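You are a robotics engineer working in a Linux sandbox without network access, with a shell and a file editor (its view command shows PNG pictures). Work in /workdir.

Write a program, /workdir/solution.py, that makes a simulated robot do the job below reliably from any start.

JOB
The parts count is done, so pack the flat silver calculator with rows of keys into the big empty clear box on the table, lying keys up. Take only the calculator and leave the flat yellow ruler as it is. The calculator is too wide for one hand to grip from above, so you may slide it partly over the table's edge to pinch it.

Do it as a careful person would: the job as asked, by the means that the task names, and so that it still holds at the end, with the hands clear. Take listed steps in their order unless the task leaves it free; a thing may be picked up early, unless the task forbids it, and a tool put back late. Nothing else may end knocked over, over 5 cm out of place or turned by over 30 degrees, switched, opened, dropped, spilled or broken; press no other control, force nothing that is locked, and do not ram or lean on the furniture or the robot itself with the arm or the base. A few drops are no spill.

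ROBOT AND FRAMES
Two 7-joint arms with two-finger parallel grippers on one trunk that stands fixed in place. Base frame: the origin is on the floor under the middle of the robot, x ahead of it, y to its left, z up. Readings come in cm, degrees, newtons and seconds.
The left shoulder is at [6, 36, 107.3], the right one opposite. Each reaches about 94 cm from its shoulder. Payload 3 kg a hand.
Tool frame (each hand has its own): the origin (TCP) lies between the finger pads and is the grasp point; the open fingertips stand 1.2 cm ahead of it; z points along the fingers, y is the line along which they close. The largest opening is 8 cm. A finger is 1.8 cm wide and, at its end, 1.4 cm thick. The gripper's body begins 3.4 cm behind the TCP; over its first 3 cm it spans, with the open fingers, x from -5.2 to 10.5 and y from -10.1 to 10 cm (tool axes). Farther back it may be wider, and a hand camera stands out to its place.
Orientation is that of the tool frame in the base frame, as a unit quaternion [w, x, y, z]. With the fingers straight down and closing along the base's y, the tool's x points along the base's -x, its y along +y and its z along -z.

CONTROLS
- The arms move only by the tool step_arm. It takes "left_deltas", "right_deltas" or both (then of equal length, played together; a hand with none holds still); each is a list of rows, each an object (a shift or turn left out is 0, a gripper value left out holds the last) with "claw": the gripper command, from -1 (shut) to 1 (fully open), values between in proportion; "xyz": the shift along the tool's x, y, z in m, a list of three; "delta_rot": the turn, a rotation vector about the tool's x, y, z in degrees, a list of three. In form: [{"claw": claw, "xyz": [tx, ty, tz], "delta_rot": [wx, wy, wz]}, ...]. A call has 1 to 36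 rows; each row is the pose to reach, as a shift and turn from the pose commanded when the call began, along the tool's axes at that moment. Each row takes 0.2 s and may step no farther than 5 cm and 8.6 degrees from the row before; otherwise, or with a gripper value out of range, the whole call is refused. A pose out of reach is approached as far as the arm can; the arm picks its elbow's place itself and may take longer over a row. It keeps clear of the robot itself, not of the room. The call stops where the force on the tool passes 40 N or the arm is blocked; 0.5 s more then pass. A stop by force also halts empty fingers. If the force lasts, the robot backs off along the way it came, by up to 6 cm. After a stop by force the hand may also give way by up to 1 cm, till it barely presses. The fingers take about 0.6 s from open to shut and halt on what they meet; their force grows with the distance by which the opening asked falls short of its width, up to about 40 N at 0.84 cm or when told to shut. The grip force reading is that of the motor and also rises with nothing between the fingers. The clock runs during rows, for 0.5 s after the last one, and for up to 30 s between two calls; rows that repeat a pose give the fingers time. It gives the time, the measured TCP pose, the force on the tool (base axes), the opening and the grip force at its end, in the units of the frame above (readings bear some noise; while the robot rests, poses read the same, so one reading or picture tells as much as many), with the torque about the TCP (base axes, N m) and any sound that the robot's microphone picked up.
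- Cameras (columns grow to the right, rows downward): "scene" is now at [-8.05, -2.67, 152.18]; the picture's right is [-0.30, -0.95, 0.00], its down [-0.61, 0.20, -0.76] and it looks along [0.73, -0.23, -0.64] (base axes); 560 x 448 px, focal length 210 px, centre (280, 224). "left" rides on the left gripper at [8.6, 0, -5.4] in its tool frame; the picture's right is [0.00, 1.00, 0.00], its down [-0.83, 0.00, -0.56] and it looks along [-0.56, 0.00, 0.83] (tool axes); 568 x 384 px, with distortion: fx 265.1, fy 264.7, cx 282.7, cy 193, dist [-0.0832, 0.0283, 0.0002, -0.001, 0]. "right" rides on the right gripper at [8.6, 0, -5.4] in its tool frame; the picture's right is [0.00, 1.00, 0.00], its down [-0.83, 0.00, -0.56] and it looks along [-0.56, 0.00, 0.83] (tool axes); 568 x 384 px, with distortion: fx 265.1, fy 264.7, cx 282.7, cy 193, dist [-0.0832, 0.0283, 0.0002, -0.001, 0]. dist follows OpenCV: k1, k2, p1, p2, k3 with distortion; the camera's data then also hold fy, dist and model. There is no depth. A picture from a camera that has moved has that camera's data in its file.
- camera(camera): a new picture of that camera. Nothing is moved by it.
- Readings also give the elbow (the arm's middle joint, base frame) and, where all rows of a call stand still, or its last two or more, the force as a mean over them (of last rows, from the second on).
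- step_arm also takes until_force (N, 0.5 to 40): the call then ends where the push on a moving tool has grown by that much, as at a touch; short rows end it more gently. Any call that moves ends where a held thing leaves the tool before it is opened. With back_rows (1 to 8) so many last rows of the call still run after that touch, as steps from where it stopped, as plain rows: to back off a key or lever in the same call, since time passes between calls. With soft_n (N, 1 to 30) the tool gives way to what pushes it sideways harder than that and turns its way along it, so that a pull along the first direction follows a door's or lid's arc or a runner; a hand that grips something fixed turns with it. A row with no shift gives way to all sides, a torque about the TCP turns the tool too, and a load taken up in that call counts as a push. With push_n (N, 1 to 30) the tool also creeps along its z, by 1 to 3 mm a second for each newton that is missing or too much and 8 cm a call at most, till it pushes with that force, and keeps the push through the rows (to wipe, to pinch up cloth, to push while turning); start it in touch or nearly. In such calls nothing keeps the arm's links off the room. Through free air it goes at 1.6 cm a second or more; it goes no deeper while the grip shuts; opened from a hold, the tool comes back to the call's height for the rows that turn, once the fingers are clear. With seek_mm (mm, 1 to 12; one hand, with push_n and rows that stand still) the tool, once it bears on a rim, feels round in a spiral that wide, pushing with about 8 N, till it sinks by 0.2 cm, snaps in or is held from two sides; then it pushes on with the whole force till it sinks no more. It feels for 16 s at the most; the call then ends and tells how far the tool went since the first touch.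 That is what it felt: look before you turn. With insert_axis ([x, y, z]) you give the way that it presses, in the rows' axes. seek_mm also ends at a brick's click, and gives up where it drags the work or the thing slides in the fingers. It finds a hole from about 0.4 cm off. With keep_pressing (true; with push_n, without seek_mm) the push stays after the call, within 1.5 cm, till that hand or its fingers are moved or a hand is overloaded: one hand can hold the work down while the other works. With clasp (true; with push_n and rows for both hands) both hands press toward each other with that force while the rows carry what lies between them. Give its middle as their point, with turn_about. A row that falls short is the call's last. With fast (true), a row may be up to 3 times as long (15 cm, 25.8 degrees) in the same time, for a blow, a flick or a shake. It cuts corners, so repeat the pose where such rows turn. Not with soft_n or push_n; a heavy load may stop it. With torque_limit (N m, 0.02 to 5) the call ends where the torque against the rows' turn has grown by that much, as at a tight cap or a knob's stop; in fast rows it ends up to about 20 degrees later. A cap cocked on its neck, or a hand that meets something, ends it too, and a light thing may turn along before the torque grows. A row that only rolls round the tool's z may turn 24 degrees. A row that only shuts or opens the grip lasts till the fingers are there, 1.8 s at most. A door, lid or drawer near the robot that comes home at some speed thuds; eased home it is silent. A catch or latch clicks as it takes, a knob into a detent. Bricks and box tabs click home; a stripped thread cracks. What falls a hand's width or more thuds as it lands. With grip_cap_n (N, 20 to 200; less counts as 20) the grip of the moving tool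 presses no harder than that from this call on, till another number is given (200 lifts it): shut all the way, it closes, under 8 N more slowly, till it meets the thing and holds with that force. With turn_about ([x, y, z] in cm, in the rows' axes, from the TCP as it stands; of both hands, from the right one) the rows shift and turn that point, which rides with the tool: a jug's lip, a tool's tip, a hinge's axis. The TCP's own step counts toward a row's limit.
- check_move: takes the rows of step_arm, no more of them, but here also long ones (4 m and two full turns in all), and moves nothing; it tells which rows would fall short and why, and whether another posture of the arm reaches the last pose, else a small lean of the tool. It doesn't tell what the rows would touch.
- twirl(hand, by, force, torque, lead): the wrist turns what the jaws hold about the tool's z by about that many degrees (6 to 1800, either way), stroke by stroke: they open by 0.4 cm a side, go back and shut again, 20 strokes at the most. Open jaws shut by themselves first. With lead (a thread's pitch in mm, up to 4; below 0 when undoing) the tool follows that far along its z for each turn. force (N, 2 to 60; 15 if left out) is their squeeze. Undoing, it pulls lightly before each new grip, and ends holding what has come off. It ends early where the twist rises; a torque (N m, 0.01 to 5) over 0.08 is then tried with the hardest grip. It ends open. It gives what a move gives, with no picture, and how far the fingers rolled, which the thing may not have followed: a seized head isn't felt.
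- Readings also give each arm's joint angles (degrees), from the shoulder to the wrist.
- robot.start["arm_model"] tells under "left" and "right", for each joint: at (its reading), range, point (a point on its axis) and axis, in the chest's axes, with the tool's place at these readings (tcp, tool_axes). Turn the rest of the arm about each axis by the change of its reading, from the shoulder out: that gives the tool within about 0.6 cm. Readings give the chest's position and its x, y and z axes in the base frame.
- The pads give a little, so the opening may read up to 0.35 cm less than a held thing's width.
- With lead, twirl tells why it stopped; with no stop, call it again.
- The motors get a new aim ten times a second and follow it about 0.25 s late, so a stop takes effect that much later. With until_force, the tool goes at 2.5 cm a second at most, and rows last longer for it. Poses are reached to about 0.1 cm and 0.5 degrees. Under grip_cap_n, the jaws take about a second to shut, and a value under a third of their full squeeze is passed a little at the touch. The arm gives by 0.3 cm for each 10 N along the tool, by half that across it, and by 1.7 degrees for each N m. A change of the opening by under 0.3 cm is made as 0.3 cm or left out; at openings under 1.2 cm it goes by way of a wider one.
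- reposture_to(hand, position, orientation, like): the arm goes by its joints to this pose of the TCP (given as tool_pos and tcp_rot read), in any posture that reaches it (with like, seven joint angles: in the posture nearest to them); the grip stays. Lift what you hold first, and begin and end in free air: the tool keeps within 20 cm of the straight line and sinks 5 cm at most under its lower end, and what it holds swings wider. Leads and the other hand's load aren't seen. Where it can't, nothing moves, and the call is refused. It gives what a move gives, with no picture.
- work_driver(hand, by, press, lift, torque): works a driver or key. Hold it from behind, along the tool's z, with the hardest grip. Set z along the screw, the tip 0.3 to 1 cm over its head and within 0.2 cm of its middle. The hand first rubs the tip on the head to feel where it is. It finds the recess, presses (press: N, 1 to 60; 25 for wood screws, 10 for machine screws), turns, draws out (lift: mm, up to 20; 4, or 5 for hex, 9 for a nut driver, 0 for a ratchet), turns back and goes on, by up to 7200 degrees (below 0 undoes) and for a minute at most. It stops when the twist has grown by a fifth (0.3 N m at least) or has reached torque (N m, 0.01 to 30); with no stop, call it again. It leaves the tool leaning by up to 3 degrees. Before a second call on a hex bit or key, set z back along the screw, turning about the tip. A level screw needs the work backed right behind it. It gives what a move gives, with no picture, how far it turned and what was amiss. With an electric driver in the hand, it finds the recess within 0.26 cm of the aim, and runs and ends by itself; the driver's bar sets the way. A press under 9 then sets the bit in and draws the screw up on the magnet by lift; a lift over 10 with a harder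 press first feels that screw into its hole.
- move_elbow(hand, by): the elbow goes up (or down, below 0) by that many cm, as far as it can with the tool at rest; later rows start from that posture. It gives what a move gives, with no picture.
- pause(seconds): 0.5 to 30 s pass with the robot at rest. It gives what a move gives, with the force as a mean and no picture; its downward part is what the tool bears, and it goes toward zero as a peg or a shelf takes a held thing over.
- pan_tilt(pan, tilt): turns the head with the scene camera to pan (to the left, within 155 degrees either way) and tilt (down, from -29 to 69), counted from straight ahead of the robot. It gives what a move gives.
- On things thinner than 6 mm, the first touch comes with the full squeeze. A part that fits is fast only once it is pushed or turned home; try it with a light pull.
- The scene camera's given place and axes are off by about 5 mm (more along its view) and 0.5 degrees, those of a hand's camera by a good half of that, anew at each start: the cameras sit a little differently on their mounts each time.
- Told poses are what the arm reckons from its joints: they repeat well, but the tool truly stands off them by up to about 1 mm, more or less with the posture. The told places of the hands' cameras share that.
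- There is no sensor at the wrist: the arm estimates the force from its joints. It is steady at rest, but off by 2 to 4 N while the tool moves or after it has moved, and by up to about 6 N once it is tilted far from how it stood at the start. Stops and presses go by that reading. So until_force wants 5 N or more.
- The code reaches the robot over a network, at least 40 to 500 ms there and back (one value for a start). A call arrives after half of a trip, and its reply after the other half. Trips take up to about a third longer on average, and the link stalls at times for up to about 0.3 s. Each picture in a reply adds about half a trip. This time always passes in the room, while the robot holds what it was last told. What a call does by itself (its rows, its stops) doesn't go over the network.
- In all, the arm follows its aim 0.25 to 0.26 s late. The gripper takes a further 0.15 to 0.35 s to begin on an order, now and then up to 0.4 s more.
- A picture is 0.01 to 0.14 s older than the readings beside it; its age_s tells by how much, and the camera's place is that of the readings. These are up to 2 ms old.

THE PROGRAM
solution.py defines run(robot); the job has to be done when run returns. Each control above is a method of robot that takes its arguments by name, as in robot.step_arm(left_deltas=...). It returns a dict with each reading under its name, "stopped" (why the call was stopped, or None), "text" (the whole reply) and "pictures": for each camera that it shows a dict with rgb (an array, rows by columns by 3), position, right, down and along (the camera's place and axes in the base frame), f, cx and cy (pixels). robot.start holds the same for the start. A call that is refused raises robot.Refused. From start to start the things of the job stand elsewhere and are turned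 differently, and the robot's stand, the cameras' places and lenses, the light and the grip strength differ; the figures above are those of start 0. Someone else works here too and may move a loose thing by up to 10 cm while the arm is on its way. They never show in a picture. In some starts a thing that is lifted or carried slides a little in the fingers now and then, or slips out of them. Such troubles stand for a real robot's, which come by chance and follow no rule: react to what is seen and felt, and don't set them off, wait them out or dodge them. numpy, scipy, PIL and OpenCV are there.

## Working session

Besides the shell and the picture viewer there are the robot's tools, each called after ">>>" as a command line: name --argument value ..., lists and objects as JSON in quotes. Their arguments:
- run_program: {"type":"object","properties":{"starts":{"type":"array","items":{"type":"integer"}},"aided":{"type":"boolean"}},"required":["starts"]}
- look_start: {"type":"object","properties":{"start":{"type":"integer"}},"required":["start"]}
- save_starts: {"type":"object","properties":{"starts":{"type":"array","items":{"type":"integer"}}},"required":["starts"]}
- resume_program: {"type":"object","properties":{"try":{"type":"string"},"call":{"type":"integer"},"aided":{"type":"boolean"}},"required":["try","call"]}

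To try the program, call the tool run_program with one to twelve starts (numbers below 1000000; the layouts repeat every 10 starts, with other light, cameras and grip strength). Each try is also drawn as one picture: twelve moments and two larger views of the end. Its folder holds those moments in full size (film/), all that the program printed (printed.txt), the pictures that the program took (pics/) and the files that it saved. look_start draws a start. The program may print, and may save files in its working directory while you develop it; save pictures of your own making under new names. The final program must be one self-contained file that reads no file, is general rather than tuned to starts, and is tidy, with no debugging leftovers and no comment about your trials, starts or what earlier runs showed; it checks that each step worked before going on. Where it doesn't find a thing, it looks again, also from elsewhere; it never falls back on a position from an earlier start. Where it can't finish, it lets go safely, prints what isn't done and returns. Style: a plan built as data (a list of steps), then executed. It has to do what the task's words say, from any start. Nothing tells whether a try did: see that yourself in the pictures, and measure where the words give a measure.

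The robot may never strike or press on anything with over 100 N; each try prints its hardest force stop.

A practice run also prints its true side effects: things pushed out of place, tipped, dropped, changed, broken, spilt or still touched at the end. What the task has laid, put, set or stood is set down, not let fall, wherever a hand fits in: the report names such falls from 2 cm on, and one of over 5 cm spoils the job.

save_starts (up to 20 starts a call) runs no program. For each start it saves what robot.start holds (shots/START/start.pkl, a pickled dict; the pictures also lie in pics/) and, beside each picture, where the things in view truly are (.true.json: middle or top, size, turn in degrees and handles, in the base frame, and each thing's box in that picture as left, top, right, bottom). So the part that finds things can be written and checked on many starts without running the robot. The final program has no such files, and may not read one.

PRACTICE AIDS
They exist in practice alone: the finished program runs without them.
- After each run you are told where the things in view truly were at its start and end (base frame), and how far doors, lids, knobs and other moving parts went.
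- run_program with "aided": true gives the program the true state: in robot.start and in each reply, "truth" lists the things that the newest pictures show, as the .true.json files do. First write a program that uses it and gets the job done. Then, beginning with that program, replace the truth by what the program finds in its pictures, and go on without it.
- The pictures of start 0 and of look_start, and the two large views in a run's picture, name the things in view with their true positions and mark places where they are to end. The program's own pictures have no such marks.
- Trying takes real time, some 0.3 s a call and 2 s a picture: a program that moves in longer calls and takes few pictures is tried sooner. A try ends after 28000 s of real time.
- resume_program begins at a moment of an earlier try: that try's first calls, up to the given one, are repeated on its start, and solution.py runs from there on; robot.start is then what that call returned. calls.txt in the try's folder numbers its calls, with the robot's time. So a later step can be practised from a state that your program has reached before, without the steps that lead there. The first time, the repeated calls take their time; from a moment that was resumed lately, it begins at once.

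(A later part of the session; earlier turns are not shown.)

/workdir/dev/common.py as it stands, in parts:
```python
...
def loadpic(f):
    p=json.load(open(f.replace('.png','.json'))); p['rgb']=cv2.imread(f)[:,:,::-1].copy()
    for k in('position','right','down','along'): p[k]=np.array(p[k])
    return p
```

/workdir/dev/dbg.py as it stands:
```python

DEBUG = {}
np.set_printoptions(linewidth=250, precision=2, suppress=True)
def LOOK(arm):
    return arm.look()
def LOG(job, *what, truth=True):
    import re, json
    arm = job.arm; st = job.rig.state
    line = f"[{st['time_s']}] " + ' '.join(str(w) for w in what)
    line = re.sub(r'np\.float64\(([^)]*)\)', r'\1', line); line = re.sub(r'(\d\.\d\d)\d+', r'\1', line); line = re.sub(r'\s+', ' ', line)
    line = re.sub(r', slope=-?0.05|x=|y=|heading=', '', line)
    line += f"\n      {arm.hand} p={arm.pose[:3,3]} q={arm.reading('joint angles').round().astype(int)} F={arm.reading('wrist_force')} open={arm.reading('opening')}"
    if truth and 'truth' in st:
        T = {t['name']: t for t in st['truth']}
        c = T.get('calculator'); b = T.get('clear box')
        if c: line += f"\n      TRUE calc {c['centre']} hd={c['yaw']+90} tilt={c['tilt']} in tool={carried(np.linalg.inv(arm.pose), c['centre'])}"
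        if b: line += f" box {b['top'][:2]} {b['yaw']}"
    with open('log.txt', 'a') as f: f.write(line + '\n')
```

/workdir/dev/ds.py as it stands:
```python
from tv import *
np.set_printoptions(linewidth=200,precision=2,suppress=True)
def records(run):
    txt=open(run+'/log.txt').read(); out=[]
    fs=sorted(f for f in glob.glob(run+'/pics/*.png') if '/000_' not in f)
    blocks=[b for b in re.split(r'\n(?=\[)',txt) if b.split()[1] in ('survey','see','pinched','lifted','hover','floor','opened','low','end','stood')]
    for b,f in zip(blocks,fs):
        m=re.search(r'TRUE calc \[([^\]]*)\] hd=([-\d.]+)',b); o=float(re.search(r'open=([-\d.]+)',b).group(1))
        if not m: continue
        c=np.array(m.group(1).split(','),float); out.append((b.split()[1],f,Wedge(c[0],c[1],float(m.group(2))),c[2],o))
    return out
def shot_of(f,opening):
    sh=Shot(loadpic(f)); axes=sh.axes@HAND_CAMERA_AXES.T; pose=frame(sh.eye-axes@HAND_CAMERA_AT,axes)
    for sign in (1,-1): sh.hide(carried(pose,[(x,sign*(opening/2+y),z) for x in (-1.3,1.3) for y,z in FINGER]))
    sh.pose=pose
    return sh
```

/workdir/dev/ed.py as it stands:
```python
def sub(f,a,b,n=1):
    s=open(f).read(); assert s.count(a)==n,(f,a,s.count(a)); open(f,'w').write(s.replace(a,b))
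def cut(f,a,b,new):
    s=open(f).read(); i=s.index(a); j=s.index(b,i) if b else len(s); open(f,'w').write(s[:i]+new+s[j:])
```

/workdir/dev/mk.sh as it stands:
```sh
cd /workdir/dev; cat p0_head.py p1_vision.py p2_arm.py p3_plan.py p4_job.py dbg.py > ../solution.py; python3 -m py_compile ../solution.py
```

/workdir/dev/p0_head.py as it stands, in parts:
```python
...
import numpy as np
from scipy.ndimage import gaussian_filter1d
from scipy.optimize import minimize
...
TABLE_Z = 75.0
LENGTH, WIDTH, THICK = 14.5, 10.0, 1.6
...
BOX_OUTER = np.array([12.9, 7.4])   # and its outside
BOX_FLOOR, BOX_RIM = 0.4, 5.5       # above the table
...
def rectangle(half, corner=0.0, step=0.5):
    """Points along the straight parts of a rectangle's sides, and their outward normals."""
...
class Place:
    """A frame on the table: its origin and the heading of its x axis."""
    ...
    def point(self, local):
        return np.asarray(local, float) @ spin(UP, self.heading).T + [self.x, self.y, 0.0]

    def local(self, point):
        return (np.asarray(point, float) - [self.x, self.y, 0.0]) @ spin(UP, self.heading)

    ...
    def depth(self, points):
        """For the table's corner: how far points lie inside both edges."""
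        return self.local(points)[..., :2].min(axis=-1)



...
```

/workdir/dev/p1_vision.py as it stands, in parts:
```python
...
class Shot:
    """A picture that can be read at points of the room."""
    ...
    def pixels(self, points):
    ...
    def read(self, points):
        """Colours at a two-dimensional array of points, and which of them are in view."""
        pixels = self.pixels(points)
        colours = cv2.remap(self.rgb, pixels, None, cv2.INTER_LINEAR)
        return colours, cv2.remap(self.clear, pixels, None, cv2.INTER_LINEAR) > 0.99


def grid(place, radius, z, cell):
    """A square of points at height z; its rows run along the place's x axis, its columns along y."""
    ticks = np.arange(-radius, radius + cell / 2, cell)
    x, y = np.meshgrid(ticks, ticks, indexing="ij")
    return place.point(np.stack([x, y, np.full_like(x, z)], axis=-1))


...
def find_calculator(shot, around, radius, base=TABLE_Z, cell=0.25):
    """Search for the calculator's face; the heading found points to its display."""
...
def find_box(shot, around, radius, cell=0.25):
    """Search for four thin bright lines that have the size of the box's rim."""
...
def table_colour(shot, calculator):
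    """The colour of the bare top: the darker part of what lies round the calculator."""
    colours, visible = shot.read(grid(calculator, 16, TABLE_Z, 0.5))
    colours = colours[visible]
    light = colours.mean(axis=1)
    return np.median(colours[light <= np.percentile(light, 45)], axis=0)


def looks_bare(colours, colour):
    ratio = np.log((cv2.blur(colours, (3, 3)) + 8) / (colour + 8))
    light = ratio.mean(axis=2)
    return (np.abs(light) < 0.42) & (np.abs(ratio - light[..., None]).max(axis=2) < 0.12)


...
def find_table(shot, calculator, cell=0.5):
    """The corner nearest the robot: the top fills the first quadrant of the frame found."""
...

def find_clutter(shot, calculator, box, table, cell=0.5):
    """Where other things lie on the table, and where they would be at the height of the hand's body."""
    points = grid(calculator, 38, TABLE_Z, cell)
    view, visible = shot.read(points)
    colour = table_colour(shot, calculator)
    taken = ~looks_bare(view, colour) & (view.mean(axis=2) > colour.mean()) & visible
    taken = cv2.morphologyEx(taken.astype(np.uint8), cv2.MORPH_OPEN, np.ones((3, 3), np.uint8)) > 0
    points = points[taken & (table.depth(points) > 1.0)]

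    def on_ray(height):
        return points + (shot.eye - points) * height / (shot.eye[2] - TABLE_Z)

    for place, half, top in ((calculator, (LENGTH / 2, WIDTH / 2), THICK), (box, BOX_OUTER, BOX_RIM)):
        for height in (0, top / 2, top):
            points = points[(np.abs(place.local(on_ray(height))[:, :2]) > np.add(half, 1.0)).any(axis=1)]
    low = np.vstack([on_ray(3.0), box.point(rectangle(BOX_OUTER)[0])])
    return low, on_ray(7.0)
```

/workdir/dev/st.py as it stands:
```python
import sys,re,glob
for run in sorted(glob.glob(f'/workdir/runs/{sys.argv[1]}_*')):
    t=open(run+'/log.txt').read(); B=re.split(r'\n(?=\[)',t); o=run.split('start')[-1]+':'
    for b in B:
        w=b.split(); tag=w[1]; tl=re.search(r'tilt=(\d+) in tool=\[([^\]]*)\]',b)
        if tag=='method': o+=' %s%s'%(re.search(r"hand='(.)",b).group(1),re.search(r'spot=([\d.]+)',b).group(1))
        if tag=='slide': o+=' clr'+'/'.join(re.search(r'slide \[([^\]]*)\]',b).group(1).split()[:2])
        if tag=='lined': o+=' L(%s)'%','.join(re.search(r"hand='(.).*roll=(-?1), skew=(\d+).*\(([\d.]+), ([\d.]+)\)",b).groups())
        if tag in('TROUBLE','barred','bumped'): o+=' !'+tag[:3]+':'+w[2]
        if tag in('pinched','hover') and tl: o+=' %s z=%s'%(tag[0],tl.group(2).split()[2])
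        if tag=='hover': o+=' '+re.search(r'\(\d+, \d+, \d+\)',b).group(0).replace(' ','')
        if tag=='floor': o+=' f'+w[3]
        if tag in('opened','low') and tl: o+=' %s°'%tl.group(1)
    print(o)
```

View /workdir/dev/m.png

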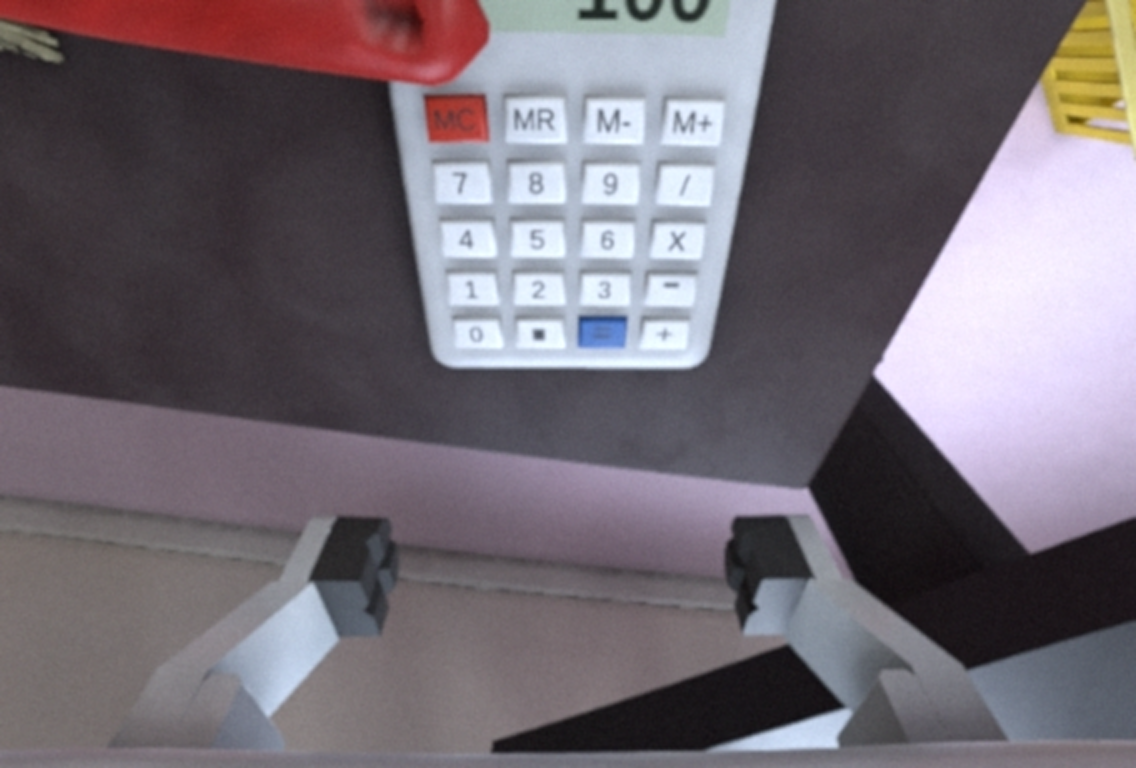

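```bash
cd /workdir/dev; cat > cl.py <<'E'
from ds import *
def show(f,out):
    sh=Shot(loadpic(f)); c=find_calculator(sh,Place(68,3,0),32); b=find_box(sh,Place(76,-2,0),28); t=find_table(sh,c)
    low,tall=find_clutter(sh,c,b,t)
    im=cv2.resize(sh.rgb[:,:,::-1].astype(np.uint8),None,fx=2,fy=2,interpolation=cv2.INTER_CUBIC)
    for u,v in sh.pixels(tall): cv2.circle(im,(int(2*u),int(2*v)),1,(0,255,0),-1)
    cv2.imwrite(out,im)
if __name__=='__main__': show(sys.argv[1],'m.png')
E
python3 cl.py ../runs/017_start55/pics/015_right.png
```

```text
(no output)
```

View /workdir/dev/m.png

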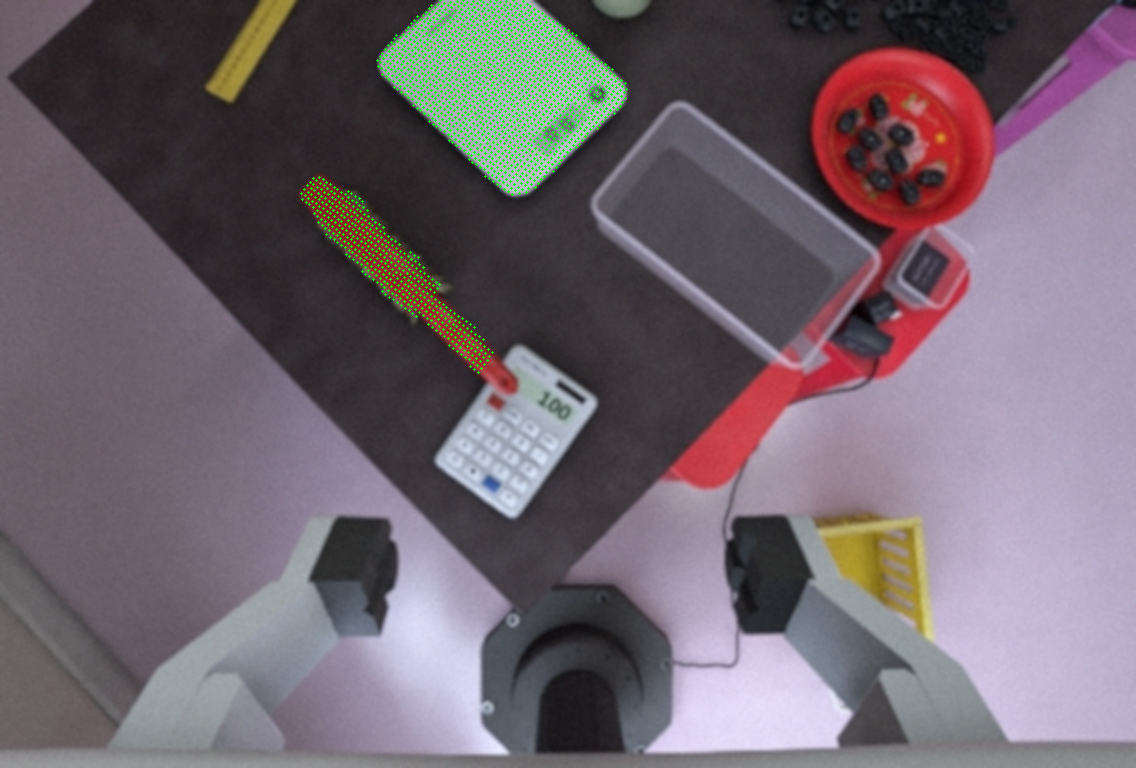

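```bash
cd /workdir/dev; python3 - <<'E'
from ed import *
cut('p1_vision.py','def find_clutter',None,'''def find_clutter(shot, calculator, box, table, cell=0.5):
    """Where other things lie on the table, and where they would be at the height of the hand's body."""
    points = grid(calculator, 38, TABLE_Z, cell)
    view, visible = shot.read(points)

    def on_ray(height):
        return points + (shot.eye - points) * height / (shot.eye[2] - TABLE_Z)

    def shows(place, half, top):
        return np.any([(np.abs(place.local(on_ray(height))[..., :2]) <= np.add(half, 1.0)).all(axis=2)
                       for height in (0, top / 2, top)], axis=0)

    colour = table_colour(shot, calculator)
    taken = ~looks_bare(view, colour) & (view.mean(axis=2) > colour.mean()) & visible
    taken = cv2.morphologyEx(taken.astype(np.uint8), cv2.MORPH_OPEN, np.ones((3, 3), np.uint8)) > 0
    taken &= (table.depth(points) > 1.0) & ~shows(box, BOX_OUTER, BOX_RIM)
    beside = taken & ~shows(calculator, (LENGTH / 2, WIDTH / 2), THICK)
    vivid = np.ptp(np.log(view + 10), axis=2) > 0.7
    reaching_over = binary_propagation(beside, mask=beside | (taken & vivid))
    low = np.vstack([on_ray(3.0)[beside], box.point(rectangle(BOX_OUTER)[0])])
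    return low, on_ray(7.0)[reaching_over]
''')
sub('p0_head.py','from scipy.ndimage import gaussian_filter1d','from scipy.ndimage import binary_propagation, gaussian_filter1d')
E
python3 cl.py ../runs/017_start55/pics/015_right.png; sh mk.sh
```

```text
(no output)
```

View /workdir/dev/m.png

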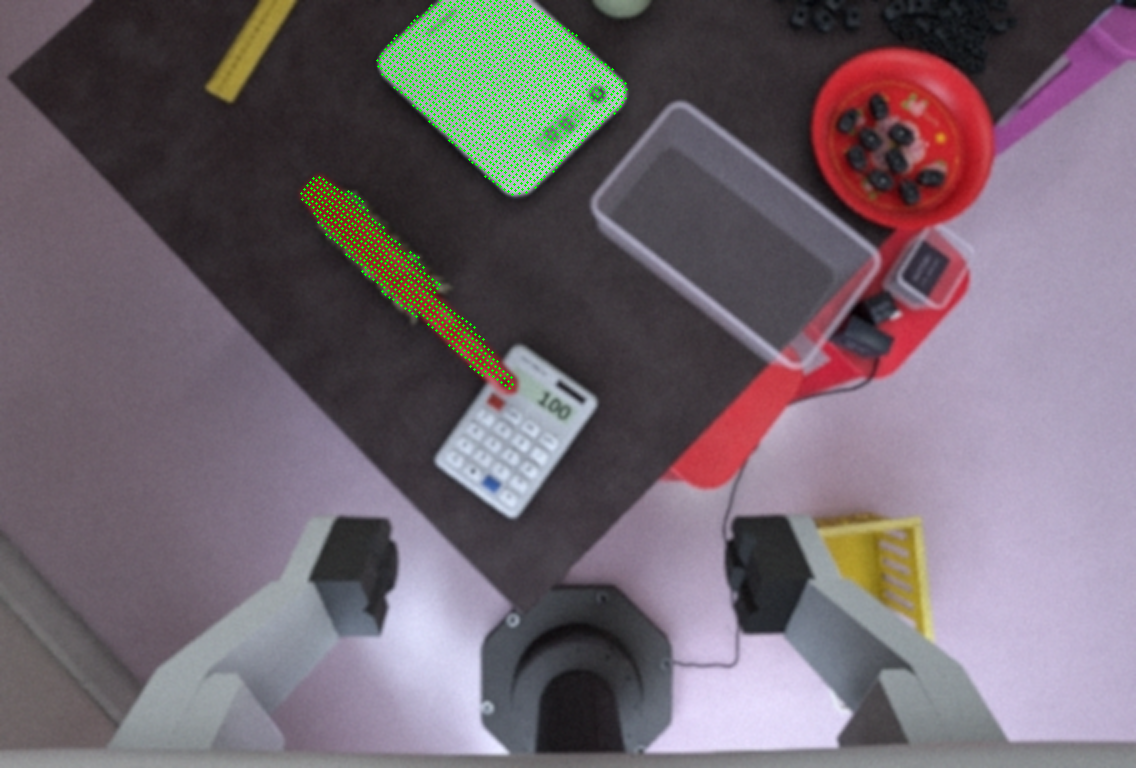

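>>> run_program --starts '[55,60,61,62,63,64,65,66,67,68,69]' --aided true

```text
start 55: the program ran to its end; ended at 104 s after 41 calls; force stops 0; side effects: none; picture: runs/022_start55/film.png
truly, at the start (base frame, cm): calculator middle [61.0, -1.4, 76.0], turned -126.0 degrees; clear box top [80.0, -13.5, 75.4], turned 51.0 degrees; ruler middle [111.4, 33.1, 75.1], turned -29.0 degrees; hand brush middle [74.8, 17.1, 78.9], turned 45.0 degrees; finished cord lock middle [86.1, -33.9, 76.0], turned 114.0 degrees; finished cord lock middle [87.4, -30.8, 76.0], turned 143.0 degrees; finished cord lock middle [87.9, -36.5, 76.0], turned 171.0 degrees; cord lock button middle [88.0, -35.8, 76.0], slid to -0.0 (shut 0.0, open 0.4); cord lock button middle [87.9, -30.2, 76.0], slid to -0.0 (shut 0.0, open 0.4); big clear box middle [80.0, -13.5, 77.7], turned 51.0 degrees; finished cord lock middle [89.6, -32.7, 76.0], turned 120.0 degrees; cord lock button middle [89.3, -28.5, 76.0], slid to -0.0 (shut 0.0, open 0.4); finished cord lock middle [90.0, -28.1, 76.0], turned -63.0 degrees; finished cord lock middle [92.0, -29.9, 76.0], turned 131.0 degrees; red plate middle [91.9, -33.1, 76.1], turned -45.0 degrees; cord lock button middle [92.4, -33.9, 76.0], slid to -0.0 (shut 0.0, open 0.4)
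truly, at the end (base frame, cm): calculator middle [83.2, -9.0, 76.4], turned -39.0 degrees; clear box top [80.6, -12.7, 75.4], turned 51.0 degrees; ruler middle [111.4, 33.1, 75.1], turned -29.0 degrees; big clear box middle [80.6, -12.7, 77.7], turned 51.0 degrees; finished cord lock middle [87.4, -30.8, 76.0], turned 143.0 degrees; cord lock button middle [87.9, -30.2, 76.0], slid to -0.0 (shut 0.0, open 0.4); cord lock button middle [89.3, -28.5, 76.0], slid to -0.0 (shut 0.0, open 0.4); finished cord lock middle [90.0, -28.1, 76.0], turned -63.0 degrees; finished cord lock middle [86.1, -33.9, 76.0], turned 114.0 degrees; cord lock button middle [86.9, -33.5, 76.0], slid to -0.0 (shut 0.0, open 0.4); finished cord lock middle [89.6, -32.7, 76.0], turned 120.0 degrees; cord lock button middle [90.3, -32.3, 76.0], slid to -0.0 (shut 0.0, open 0.4); finished cord lock middle [92.0, -29.9, 76.0], turned 131.0 degrees; hand brush middle [74.8, 17.1, 78.9], turned 45.0 degrees; cord lock button middle [92.6, -29.4, 76.0], slid to -0.0 (shut 0.0, open 0.4); cord lock button middle [88.0, -35.8, 76.0], slid to -0.0 (shut 0.0, open 0.4)
truly, parts that move: cord lock button slides from 0 (shut) to 4 (open) mm: -0 at the start, -0 to -0 on the way, -0 at the end; kitchen scale tare button slides from 0 (shut) to 2 (open) mm: -0 at the start, -0 to -0 on the way, -0 at the end
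The calculator lies keys up in the box.

start 60: the program ran to its end; ended at 84 s after 41 calls; force stops 0; side effects: none; picture: runs/022_start60/film.png
truly, at the start (base frame, cm): calculator middle [69.9, -4.1, 76.0], turned 57.0 degrees; clear box top [85.8, -11.7, 75.4], turned 45.0 degrees; ruler middle [115.5, 27.1, 75.1], turned -52.0 degrees; hand brush middle [76.0, 18.0, 78.9], turned 45.0 degrees
truly, at the end (base frame, cm): calculator middle [89.0, -8.1, 76.4], turned 135.0 degrees; clear box top [86.0, -11.5, 75.4], turned 45.0 degrees; ruler middle [115.5, 27.1, 75.1], turned -52.0 degrees; big clear box middle [86.0, -11.5, 77.7], turned 45.0 degrees; kitchen scale tare button middle [97.1, 0.2, 76.9], slid to -0.0 (shut 0.0, open 0.2); hand brush middle [76.0, 18.0, 78.9], turned 45.0 degrees; cord lock button middle [95.0, -30.2, 76.0], slid to -0.0 (shut 0.0, open 0.4); finished cord lock middle [94.5, -30.8, 76.0], turned 143.0 degrees; cord lock button middle [96.4, -28.5, 76.0], slid to -0.0 (shut 0.0, open 0.4); finished cord lock middle [97.1, -28.1, 76.0], turned -63.0 degrees; finished cord lock middle [93.2, -33.9, 76.0], turned 114.0 degrees; cord lock button middle [93.9, -33.5, 76.0], slid to -0.0 (shut 0.0, open 0.4); finished cord lock middle [96.7, -32.7, 76.0], turned 120.0 degrees; finished cord lock middle [99.0, -29.9, 76.0], turned 131.0 degrees; cord lock button middle [97.3, -32.3, 76.0], slid to -0.0 (shut 0.0, open 0.4); cord lock button middle [99.6, -29.4, 76.0], slid to -0.0 (shut 0.0, open 0.4)
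truly, parts that move: kitchen scale tare button slides from 0 (shut) to 2 (open) mm: -0 at the start, -0 to -0 on the way, -0 at the end; cord lock button slides from 0 (shut) to 4 (open) mm: -0 at the start, -0 to -0 on the way, -0 at the end
The calculator lies keys up in the box.

start 61: the program ran to its end; ended at 87 s after 41 calls; force stops 0; side effects: none; picture: runs/022_start61/film.png
truly, at the start (base frame, cm): calculator middle [59.0, 4.7, 76.0], turned 175.0 degrees; clear box top [80.8, -8.1, 75.4], turned 88.0 degrees; ruler middle [112.3, 44.5, 75.1], turned 128.0 degrees; hand brush middle [74.8, 23.9, 78.9], turned 45.0 degrees; finished cord lock middle [86.1, -33.9, 76.0], turned 114.0 degrees; finished cord lock middle [87.4, -30.8, 76.0], turned 143.0 degrees; big clear box middle [80.8, -8.1, 77.7], turned 88.0 degrees; cord lock button middle [87.9, -30.2, 76.0], slid to -0.0 (shut 0.0, open 0.4); cord lock button middle [88.0, -35.8, 76.0], slid to -0.0 (shut 0.0, open 0.4); finished cord lock middle [87.9, -36.5, 76.0], turned 171.0 degrees; cord lock button middle [89.3, -28.5, 76.0], slid to -0.0 (shut 0.0, open 0.4); finished cord lock middle [89.6, -32.7, 76.0], turned 120.0 degrees; finished cord lock middle [90.0, -28.1, 76.0], turned -63.0 degrees; finished cord lock middle [92.0, -29.9, 76.0], turned 131.0 degrees; red plate middle [91.9, -33.1, 76.1], turned -45.0 degrees
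truly, at the end (base frame, cm): calculator middle [81.4, -3.6, 76.4], turned 177.0 degrees; clear box top [80.8, -8.0, 75.4], turned 88.0 degrees; ruler middle [112.3, 44.5, 75.1], turned 128.0 degrees; big clear box middle [80.8, -8.0, 77.7], turned 88.0 degrees; cord lock button middle [89.3, -28.5, 76.0], slid to -0.0 (shut 0.0, open 0.4); cord lock button middle [87.9, -30.2, 76.0], slid to -0.0 (shut 0.0, open 0.4); finished cord lock middle [90.0, -28.1, 76.0], turned -63.0 degrees; finished cord lock middle [87.4, -30.8, 76.0], turned 143.0 degrees; kitchen scale tare button middle [95.9, 6.1, 76.9], slid to -0.0 (shut 0.0, open 0.2); hand brush middle [74.8, 23.9, 78.9], turned 45.0 degrees; finished cord lock middle [86.1, -33.9, 76.0], turned 114.0 degrees; cord lock button middle [86.9, -33.5, 76.0], slid to -0.0 (shut 0.0, open 0.4); bottle cap middle [109.6, -3.5, 94.0], turned -45.0 degrees; finished cord lock middle [94.0, -27.4, 76.0], turned 57.0 degrees; finished cord lock middle [92.0, -29.9, 76.0], turned 131.0 degrees; cord lock button middle [92.6, -29.4, 76.0], slid to -0.0 (shut 0.0, open 0.4)
truly, parts that move: cord lock button slides from 0 (shut) to 4 (open) mm: -0 at the start, -0 to -0 on the way, -0 at the end; kitchen scale tare button slides from 0 (shut) to 2 (open) mm: -0 at the start, -0 to -0 on the way, -0 at the end
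The calculator lies keys up in the box.

start 62: the program ran to its end; ended at 92 s after 44 calls; force stops 0; side effects: brush tipped; brush was pushed out of place; picture: runs/022_start62/film.png
truly, at the start (base frame, cm): calculator middle [49.6, 9.2, 76.0], turned 51.0 degrees; clear box top [72.1, -3.6, 75.4], turned 76.0 degrees; ruler middle [118.3, 37.5, 75.1], turned 159.0 degrees; hand brush middle [63.4, 28.5, 78.9], turned 45.0 degrees; big clear box middle [72.1, -3.6, 77.7], turned 76.0 degrees; finished cord lock middle [82.6, -30.3, 76.0], turned 114.0 degrees; finished cord lock middle [83.9, -27.2, 76.0], turned 143.0 degrees; cord lock button middle [85.8, -24.9, 76.0], slid to -0.0 (shut 0.0, open 0.4); finished cord lock middle [86.5, -24.6, 76.0], turned -63.0 degrees; cord lock button middle [84.5, -32.2, 76.0], slid to -0.0 (shut 0.0, open 0.4); finished cord lock middle [84.4, -33.0, 76.0], turned 171.0 degrees; finished cord lock middle [86.1, -29.1, 76.0], turned 120.0 degrees; finished cord lock middle [88.4, -26.4, 76.0], turned 131.0 degrees; red plate middle [88.4, -29.5, 76.1], turned -45.0 degrees; finished cord lock middle [90.5, -23.8, 76.0], turned 57.0 degrees; cord lock button middle [88.9, -30.4, 76.0], slid to -0.0 (shut 0.0, open 0.4)
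truly, at the end (base frame, cm): calculator middle [70.9, -8.1, 76.4], turned -14.0 degrees; clear box top [72.1, -3.8, 75.4], turned 76.0 degrees; ruler middle [118.3, 37.5, 75.1], turned 159.0 degrees; big clear box middle [72.1, -3.8, 77.7], turned 76.0 degrees; kitchen scale tare button middle [84.6, 10.8, 76.9], slid to -0.0 (shut 0.0, open 0.2); hand brush middle [68.2, 24.4, 76.8], turned 49.0 degrees
truly, parts that move: cord lock button slides from 0 (shut) to 4 (open) mm: -0 at the start, -0 to -0 on the way, -0 at the end; kitchen scale tare button slides from 0 (shut) to 2 (open) mm: -0 at the start, -0 to -0 on the way, -0 at the end
The calculator lies keys up in the box.

start 63: the program ran to its end; ended at 93 s after 42 calls; force stops 0; side effects: none; picture: runs/022_start63/film.png
truly, at the start (base frame, cm): calculator middle [54.4, 11.3, 76.0], turned -132.0 degrees; clear box top [76.7, -4.2, 75.4], turned -93.0 degrees; ruler middle [107.2, 34.0, 75.1], turned -62.0 degrees; hand brush middle [71.3, 27.8, 78.9], turned 45.0 degrees; big clear box middle [76.7, -4.2, 77.7], turned -93.0 degrees; kitchen scale middle [94.6, 20.0, 75.9], turned -45.0 degrees; finished cord lock middle [89.7, -30.3, 76.0], turned 114.0 degrees
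truly, at the end (base frame, cm): calculator middle [76.6, -9.1, 76.4], turned 177.0 degrees; clear box top [76.7, -4.6, 75.4], turned -93.0 degrees; ruler middle [107.2, 34.0, 75.1], turned -62.0 degrees; big clear box middle [76.7, -4.6, 77.7], turned -93.0 degrees; kitchen scale tare button middle [92.4, 10.0, 76.9], slid to -0.0 (shut 0.0, open 0.2); hand brush middle [71.3, 27.8, 78.9], turned 45.0 degrees
truly, parts that move: kitchen scale tare button slides from 0 (shut) to 2 (open) mm: -0 at the start, -0 to -0 on the way, -0 at the end; cord lock button slides from 0 (shut) to 4 (open) mm: -0 at the start, -0 to -0 on the way, -0 at the end
The calculator lies keys up in the box.

start 64: the program ran to its end; ended at 98 s after 42 calls; force stops 0; side effects: none; picture: runs/022_start64/film.png
truly, at the start (base frame, cm): calculator middle [64.8, 5.7, 76.0], turned -134.0 degrees; clear box top [86.3, 4.2, 75.4], turned -132.0 degrees; ruler middle [130.0, 40.7, 75.1], turned 128.0 degrees; hand brush middle [78.1, 34.2, 78.9], turned 45.0 degrees
truly, at the end (base frame, cm): calculator middle [89.3, 8.1, 76.4], turned -43.0 degrees; clear box top [86.6, 4.6, 75.4], turned -133.0 degrees; ruler middle [130.0, 40.7, 75.1], turned 128.0 degrees; big clear box middle [86.6, 4.6, 77.7], turned -133.0 degrees; kitchen scale tare button middle [99.2, 16.5, 76.9], slid to -0.0 (shut 0.0, open 0.2); hand brush middle [78.1, 34.2, 78.9], turned 45.0 degrees; cord lock button middle [92.8, -17.9, 76.0], slid to -0.0 (shut 0.0, open 0.4); finished cord lock middle [93.5, -17.5, 76.0], turned -63.0 degrees; cord lock button middle [91.5, -19.6, 76.0], slid to -0.0 (shut 0.0, open 0.4); finished cord lock middle [91.0, -20.2, 76.0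], turned 143.0 degrees; finished cord lock middle [89.7, -23.2, 76.0], turned 114.0 degrees; cord lock button middle [90.4, -22.9, 76.0], slid to -0.0 (shut 0.0, open 0.4); finished cord lock middle [97.5, -16.8, 76.0], turned 57.0 degrees; finished cord lock middle [95.5, -19.3, 76.0], turned 131.0 degrees; cord lock button middle [96.1, -18.8, 76.0], slid to -0.0 (shut 0.0, open 0.4); finished cord lock middle [93.1, -22.1, 76.0], turned 120.0 degrees
truly, parts that move: cord lock button slides from 0 (shut) to 4 (open) mm: -0 at the start, -0 to -0 on the way, -0 at the end; kitchen scale tare button slides from 0 (shut) to 2 (open) mm: -0 at the start, -0 to -0 on the way, -0 at the end
The calculator lies keys up in the box.

start 65: the program ran to its end; ended at 82 s after 41 calls; force stops 0; side effects: none; picture: runs/022_start65/film.png
truly, at the start (base frame, cm): calculator middle [61.0, -1.4, 76.0], turned -126.0 degrees; clear box top [80.0, -13.5, 75.4], turned 51.0 degrees; ruler middle [111.4, 33.1, 75.1], turned -29.0 degrees; hand brush middle [74.8, 17.2, 78.9], turned 45.0 degrees; big clear box middle [80.0, -13.5, 77.7], turned 51.0 degrees
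truly, at the end (base frame, cm): calculator middle [82.9, -9.8, 76.4], turned -39.0 degrees; clear box top [80.1, -13.3, 75.4], turned 51.0 degrees; ruler middle [111.4, 33.1, 75.1], turned -29.0 degrees; big clear box middle [80.1, -13.3, 77.7], turned 51.0 degrees; finished cord lock middle [87.5, -30.8, 76.0], turned 143.0 degrees; cord lock button middle [87.9, -30.1, 76.0], slid to -0.0 (shut 0.0, open 0.4); cord lock button middle [89.3, -28.5, 76.0], slid to -0.0 (shut 0.0, open 0.4); finished cord lock middle [90.0, -28.1, 76.0], turned -63.0 degrees; finished cord lock middle [86.1, -33.8, 76.0], turned 114.0 degrees; cord lock button middle [86.9, -33.5, 76.0], slid to -0.0 (shut 0.0, open 0.4); finished cord lock middle [89.6, -32.7, 76.0], turned 120.0 degrees; cord lock button middle [90.3, -32.3, 76.0], slid to -0.0 (shut 0.0, open 0.4); finished cord lock middle [92.0, -29.9, 76.0], turned 131.0 degrees; cord lock button middle [92.6, -29.4, 76.0], slid to -0.0 (shut 0.0, open 0.4); cord lock button middle [88.1, -35.7, 76.0], slid to -0.0 (shut 0.0, open 0.4); hand brush middle [74.8, 17.2, 78.9], turned 45.0 degrees
truly, parts that move: kitchen scale tare button slides from 0 (shut) to 2 (open) mm: -0 at the start, -0 to -0 on the way, -0 at the end; cord lock button slides from 0 (shut) to 4 (open) mm: -0 at the start, -0 to -0 on the way, -0 at the end
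The calculator lies keys up in the box.

start 66: the program ran to its end; ended at 97 s after 43 calls; force stops 0; side effects: none; picture: runs/022_start66/film.png
truly, at the start (base frame, cm): calculator middle [71.0, 10.5, 76.0], turned -18.0 degrees; clear box top [83.7, -5.6, 75.4], turned 65.0 degrees; ruler middle [122.8, 47.1, 75.1], turned 148.0 degrees; big clear box middle [83.7, -5.6, 77.7], turned 65.0 degrees
truly, at the end (base frame, cm): calculator middle [85.7, -1.1, 76.4], turned -25.0 degrees; clear box top [83.9, -5.2, 75.4], turned 66.0 degrees; ruler middle [122.8, 47.1, 75.1], turned 148.0 degrees; big clear box middle [83.9, -5.2, 77.7], turned 66.0 degrees; finished cord lock middle [94.5, -23.7, 76.0], turned 143.0 degrees; cord lock button middle [95.0, -23.0, 76.0], slid to -0.0 (shut 0.0, open 0.4); cord lock button middle [96.4, -21.4, 76.0], slid to -0.0 (shut 0.0, open 0.4); finished cord lock middle [97.1, -21.0, 76.0], turned -63.0 degrees; finished cord lock middle [93.2, -26.7, 76.0], turned 114.0 degrees; cord lock button middle [93.9, -26.4, 76.0], slid to -0.0 (shut 0.0, open 0.4); finished cord lock middle [96.7, -25.6, 76.0], turned 120.0 degrees
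truly, parts that move: kitchen scale tare button slides from 0 (shut) to 2 (open) mm: -0 at the start, -0 to -0 on the way, -0 at the end; cord lock button slides from 0 (shut) to 4 (open) mm: -0 at the start, -0 to -0 on the way, -0 at the end
The calculator lies keys up in the box.

start 67: the program ran to its end; ended at 104 s after 42 calls; force stops 0; side effects: none; picture: runs/022_start67/film.png
truly, at the start (base frame, cm): calculator middle [57.8, 11.4, 76.0], turned -9.0 degrees; clear box top [78.5, -5.1, 75.4], turned 148.0 degrees; ruler middle [125.0, 25.5, 75.1], turned -61.0 degrees; hand brush middle [78.2, 27.2, 78.9], turned 45.0 degrees; big clear box middle [78.5, -5.1, 77.7], turned 148.0 degrees
truly, at the end (base frame, cm): calculator middle [82.7, -7.7, 76.4], turned 58.0 degrees; clear box top [79.0, -5.3, 75.4], turned 148.0 degrees; ruler middle [125.0, 25.5, 75.1], turned -61.0 degrees; big clear box middle [79.0, -5.3, 77.7], turned 148.0 degrees
truly, parts that move: kitchen scale tare button slides from 0 (shut) to 2 (open) mm: -0 at the start, -0 to -0 on the way, -0 at the end; cord lock button slides from 0 (shut) to 4 (open) mm: -0 at the start, -0 to -0 on the way, -0 at the end
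The calculator lies keys up in the box.

start 68: the program ran to its end; ended at 82 s after 41 calls; force stops 0; side effects: none; picture: runs/022_start68/film.png
truly, at the start (base frame, cm): calculator middle [55.8, 3.9, 76.0], turned -110.0 degrees; clear box top [83.1, -4.6, 75.4], turned 154.0 degrees; ruler middle [124.7, 28.4, 75.1], turned 139.0 degrees; big clear box middle [83.1, -4.6, 77.7], turned 154.0 degrees; hand brush middle [84.4, 26.4, 78.9], turned 45.0 degrees
truly, at the end (base frame, cm): calculator middle [87.6, -6.7, 76.4], turned -117.0 degrees; clear box top [83.6, -4.7, 75.4], turned 153.0 degrees; ruler middle [124.7, 28.4, 75.1], turned 139.0 degrees; big clear box middle [83.6, -4.7, 77.7], turned 153.0 degrees
truly, parts that move: kitchen scale tare button slides from 0 (shut) to 2 (open) mm: -0 at the start, -0 to -0 on the way, -0 at the end
The calculator lies keys up in the box.

start 69: the program ran to its end; ended at 139 s after 51 calls; force stops 0; side effects: none; picture: runs/022_start69/film.png
truly, at the start (base frame, cm): calculator middle [56.9, 16.0, 76.0], turned -180.0 degrees; clear box top [82.7, 3.3, 75.4], turned 59.0 degrees; ruler middle [110.2, 47.9, 75.1], turned 128.0 degrees; hand brush middle [80.0, 36.2, 78.9], turned 45.0 degrees; finished cord lock middle [82.6, -30.3, 76.0], turned 114.0 degrees; finished cord lock middle [83.9, -27.3, 76.0], turned 143.0 degrees
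truly, at the end (base frame, cm): calculator middle [85.1, 8.1, 76.4], turned -31.0 degrees; clear box top [83.1, 4.1, 75.4], turned 59.0 degrees; ruler middle [110.2, 47.9, 75.1], turned 128.0 degrees; big clear box middle [83.1, 4.1, 77.7], turned 59.0 degrees; bottle cap middle [106.1, 0.0, 94.0], turned -45.0 degrees; green drinking bottle middle [106.1, 0.0, 84.9], turned -45.0 degrees; cord lock button middle [85.8, -25.0, 76.0], slid to -0.0 (shut 0.0, open 0.4); finished cord lock middle [86.5, -24.6, 76.0], turned -63.0 degrees
truly, parts that move: kitchen scale tare button slides from 0 (shut) to 2 (open) mm: -0 at the start, -0 to -0 on the way, -0 at the end; cord lock button slides from 0 (shut) to 4 (open) mm: -0 at the start, -0 to -0 on the way, -0 at the end
Could not put two fingertips on the calculator: the fingers did not meet the calculator's top.
The calculator lies keys up in the box.
```

```bash
cd /workdir/dev; python3 st.py 022; python3 sl.py 022; cut -c1-300 ../runs/022_start62/log.txt | head -40; cat ../runs/022_start62/calls.txt | cut -c1-200; ls ../runs/022_start62/film ../runs/022_start62/pics
```

```text
55: r5.6 clr2.1/2.1 L(r,1,0,12.18,19.92) p z=4.89 h z=5.36 (21,51,72) f0.82 f-1.22e-14 29° 0°
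60: r4.0 clr1.45/2.15 L(r,1,0,12.74,26.78) p z=5.36 h z=5.39 (14,53,75) f0.38 f-0.08 30° 13°
61: r4.0 clr3.1/2.2 L(r,1,0,12.68,22.77) p z=4.73 h z=4.73 (20,58,79) f-0.04 f-0.10 31° 17°
62: l5.6 clr3.7/2.75 L(l,-1,0,13.24,17.33) p z=5.22 h z=5.7 (14,55,76) f0.55 f-0.10 28° 11°
63: l5.6 clr3.25/0.25 L(l,-1,0,12.88,17.81) p z=5.14 h z=5.17 (19,53,74) f-0.01 f-0.01 31° 14°
64: l5.6 clr2.1/6.39 L(l,-1,15,19.62,9.99) p z=6.06 h z=6.1 (17,52,73) f0.42 f0.04 31° 12°
65: r5.6 clr1.75/2.05 L(r,1,0,12.17,19.68) p z=5.21 h z=5.26 (21,51,72) f0.34 f-0.02 32° 13°
66: l5.6 clr5.09/8.74 L(r,1,0,12.05,24.03) p z=5.1 h z=5.06 (21,52,73) f-0.01 f0.09 32° 17°
67: l5.6 clr5./3.3 L(l,-1,15,20.70,31.00) p z=6.05 h z=6. (21,55,76) f0.28 f-0.10 27° 0°
68: r5.6 clr7.89/4. L(r,-1,0,12.08,22.44) p z=5.36 h z=6.35 (21,51,72) f1.02 f0.12 32° 12°
69: r5.6 clr6.89/3. !TRO:put l5.6 clr6.54/10. L(l,-1,15,19.93,21.78) p z=5.51 h z=5.55 (21,54,75) f-0.11 f-0.02 33° 12°
022_start55 thick at 5.51 0.15 turn   83 true   82 lost   1 depth goal 3.3 true 3.3 err 0.2
022_start60 thin  at 3.52 0.06 turn  100 true   99 lost   1 depth goal 2.7 true 3.1 err 0.5
022_start61 thin  at 4.26 -0.2 turn  -17 true  -17 lost  -0 depth goal 2.3 true 2.2 err 0.3
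022_start62 thin  at 5.81 -0.36 turn  -29 true  -28 lost   1 depth goal 2.6 true 2.2 err 0.5
022_start63 thick at 5.75 -0.07 turn  -25 true  -25 lost   0 depth goal 2.2 true 2.3 err 0.1
022_start64 thick at 5.55 -0.06 turn   87 true   87 lost   0 depth goal 3.1 true 3.2 err 0.1
022_start65 thick at 5.79 0.18 turn   82 true   81 lost   1 depth goal 2.8 true 2.6 err 0.3
022_start66 thick at 5.52 0.29 turn   -5 true   -5 lost   0 depth goal 2.5 true 2.5 err 0.3
022_start67 thin  at 5.28 -0.03 turn   31 true   31 lost   0 depth goal 1.9 true 2.1 err 0.3
022_start68 thick at 5.67 -0.1 turn   -4 true   -4 lost   0 depth goal 2.1 true 2.1 err 0.1
022_start69 thick at 5.64 0.11 turn  135 true  135 lost   0 depth goal 2.8 true 2.8 err 0.1
[5.6] survey Wedge(49.36, 9.30, 142.06) Place(72.10, -3.69, 76.08) None 0.75 0.9 1.0 (42, 86, 128) (array([103, 47]), array([116, 116]))
      right p=[ 59.38   2.99 118.51] q=[  23    3   18  108  -36   45 -119] F=[ 0.  -1.1 -0.5] open=7.99
      TRUE calc [49.6, 9.2, 76.0] hd=141.0 tilt=0 in tool=[-33.61  -6.28  27.79] box [72.1, -3.6] 76.0
[16.3] survey Wedge(49.36, 9.30, 142.06) Place(72.10, -3.69, 76.08) Place(38.94, 10.13, -45.14) 0.75 0.9 1.0 (42, 86, 128) (array([90, 70]), array([116, 76]))
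      left p=[ 57.56   9.72 116.44] q=[  15  -13   10  136  -28   14 -124] F=[-0.2  0.5  1.2] open=7.99
      TRUE calc [49.6, 9.2, 76.0] hd=141.0 tilt=0 in tool=[-33.11  -8.62  22.99] box [72.1, -3.6] 76.0
[16.3] method Slide(hand='left', spot=5.6, first=Wedge(49.36, 9.30, 322.06), last=Wedge(51.31, 18.98, 292.85), cost=5.19) Hold(hand='left', roll=-1, skew=0, box_-103.91) (13.22, 18.03)
      left p=[ 57.56   9.72 116.44] q=[  15  -13   10  136  -28   14 -124] F=[-0.2  0.5  1.2] open=7.99
[16.3] slide [ 3.7 2.75 7.5 2.46 12.79]
      left p=[ 57.56   9.72 116.44] q=[  15  -13   10  136  -28   14 -124] F=[-0.2  0.5  1.2] open=7.99
[31.5] see Wedge(50.04, 9.39, 321.61) Wedge(49.36, 9.30, 322.06) 0.94
      left p=[53.8   5.78 86.48] q=[ 17  22  15 124  -9  35   0] F=[-1.2 -0.5  0.2] open=6.99
      TRUE calc [49.6, 9.2, 76.0] hd=141.0 tilt=0 in tool=[ 5.47  0.12 10.45] box [72.1, -3.6] 76.0
[35.8] touch True 0.12
      left p=[54.48  5.88 77.6 ] q=[ 20  34  11 121 -14  26   3] F=[ 0.4 -3.4 -0.4] open=6.99
[35.8] see Wedge(50.10, 9.23, 321.75) Wedge(50.04, 9.39, 321.61) 0.91
      left p=[54.48  5.88 77.6 ] q=[ 20  34  11 121 -14  26   3] F=[ 0.4 -3.4 -0.4] open=6.99
      TRUE calc [49.7, 9.2, 76.0] hd=141.0 tilt=0 in tool=[ 5.81 -0.36  1.6 ] box [72.1, -3.6] 76.0
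[43.6] see Wedge(51.25, 18.93, 293.45) Wedge(51.31, 18.98, 292.85) 0.81
      left p=[51.29 18.93 98.46] q=[ -5  -5  26 138   3  46 -49] F=[ 0.1 -2.7  0.8] open=6.99
      TRUE calc [50.8, 19.0, 76.0] hd=113.0 tilt=0 in tool=[ 0.33 -0.47 22.46] box [72.1, -3.6] 76.0
[46.9] lined Hold(hand='left', roll=-1, skew=0, box_-103.91) (13.24, 17.33)
      left p=[46.43 30.   99.2 ] q=[ -4  -2 -18 157  91  87 -65] F=[ 0.7 -2.9  1. ] open=6.99
[48.1] see Wedge(50.37, 19.55, 292.30) Wedge(51.25, 18.93, 293.45) 0.87
      left p=[46.54 29.95 88.17] q=[ -5  22 -16 150  95  94 -80] F=[-0.6 -2.2  1.6] open=5.99
      TRUE calc [50.8, 19.0, 76.0] hd=113.0 tilt=0 in tool=[ 0.48 11.9  12.02] box [72.1, -3.6] 76.0
[56.7] pinched
      left p=[48.78 23.82 76.09] q=[ -3  45  -7 137 106  94 -90] F=[ 2.2 -0.8  0.4] open=1.89
      TRUE calc [50.8, 19.0, 76.1] hd=113.0 tilt=0 in tool=[ 0.07 -0.15  5.22] box [72.1, -3.6] 76.0
[60.8] lifted
      left p=[50.43 20.07 93.23] q=[ 17  -2  -3 149  86  34 -38] F=[ 0.6 -2.5 -1.5] open=1.92
      TRUE calc [52.0, 16.2, 89.4] hd=113.0 tilt=43 in tool=[ 0.08 -0.27  5.66] box [72.1, -3.6] 76.0
[65.0] hover 12 Place(72.21, -3.12, 256.58) (14, 55, 76)
      left p=[72.11 -3.78 93.22] q=[ 19  50   1  73  66  69 -27] F=[ 0.7 -1.9 -2.2] open=1.92
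      TRUE calc [70.9, -8.7, 90.6] hd=76.0 tilt=28 in tool=[ 0.03 -0.24  5.7 ] box [72.1, -3.6] 76.0
[72.0] floor True 0.55 [-0.04 0.86 5.03]
      left p=[72.11 -3.27 84.61] q=[ 24  56  -2  72  58  60 -25] F=[ 3.3 -1.1 -0.4] open=1.92
      TRUE calc [71.1, -7.4, 80.9] hd=76.0 tilt=41 in tool=[ 0.02 -0.22  5.64] box [72.1, -3.6] 76.0
[75.5] floor True -0.10 [-0.04 0.84 5.59]
      left p=[71.86 -4.75 84.54] q=[ 24  56  -1  71  58  59 -24] F=[ 2.3 -2.3 -2. ] open=1.92
1 1.5 s reposture_to
2 5.6 s reposture_to
3 5.6 s camera
4 12.9 s reposture_to
5 16.3 s reposture_to
6 16.4 s camera
7 30.1 s reposture_to
8 31.5 s step_arm
9 31.7 s camera
10 33.4 s step_arm
11 35.8 s step_arm
12 35.9 s camera
13 40.5 s step_arm
14 42.0 s step_arm
15 43.6 s step_arm
16 43.7 s camera
17 46.9 s reposture_to
18 46.9 s check_move
19 48.1 s step_arm
20 48.2 s camera
21 49.6 s step_arm
22 50.6 s step_arm
23 54.0 s step_arm
24 56.7 s step_arm
25 56.8 s camera
26 60.8 s step_arm
27 60.9 s camera
28 65.0 s step_arm
29 65.0 s camera
30 66.5 s step_arm
31 72.0 s step_arm
32 72.1 s camera
33 73.7 s step_arm
34 75.5 s step_arm
35 75.6 s camera
36 79.6 s step_arm
37 79.7 s camera
38 82.9 s step_arm
39 83.0 s camera
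40 85.2 s step_arm
41 87.1 s step_arm
42 88.3 s step_arm
43 92.1 s reposture_to
44 92.2 s camera
../runs/022_start62/film:
00_0s.png
01_6s.png
02_30s.png
03_36s.png
04_42s.png
05_48s.png
06_61s.png
07_66s.png
08_72s.png
09_80s.png
10_92s.png
11_92s.png

../runs/022_start62/pics:
000_left.json
000_left.png
000_right.json
000_right.png
000_scene.json
000_scene.png
004_right.json
004_right.png
008_left.json
008_left.png
012_left.json
012_left.png
016_left.json
016_left.png
021_left.json
021_left.png
026_left.json
026_left.png
032_left.json
032_left.png
035_left.json
035_left.png
037_left.json
037_left.png
042_left.json
042_left.png
045_left.json
045_left.png
048_left.json
048_left.png
050_left.json
050_left.png
057_left.json
057_left.png
```

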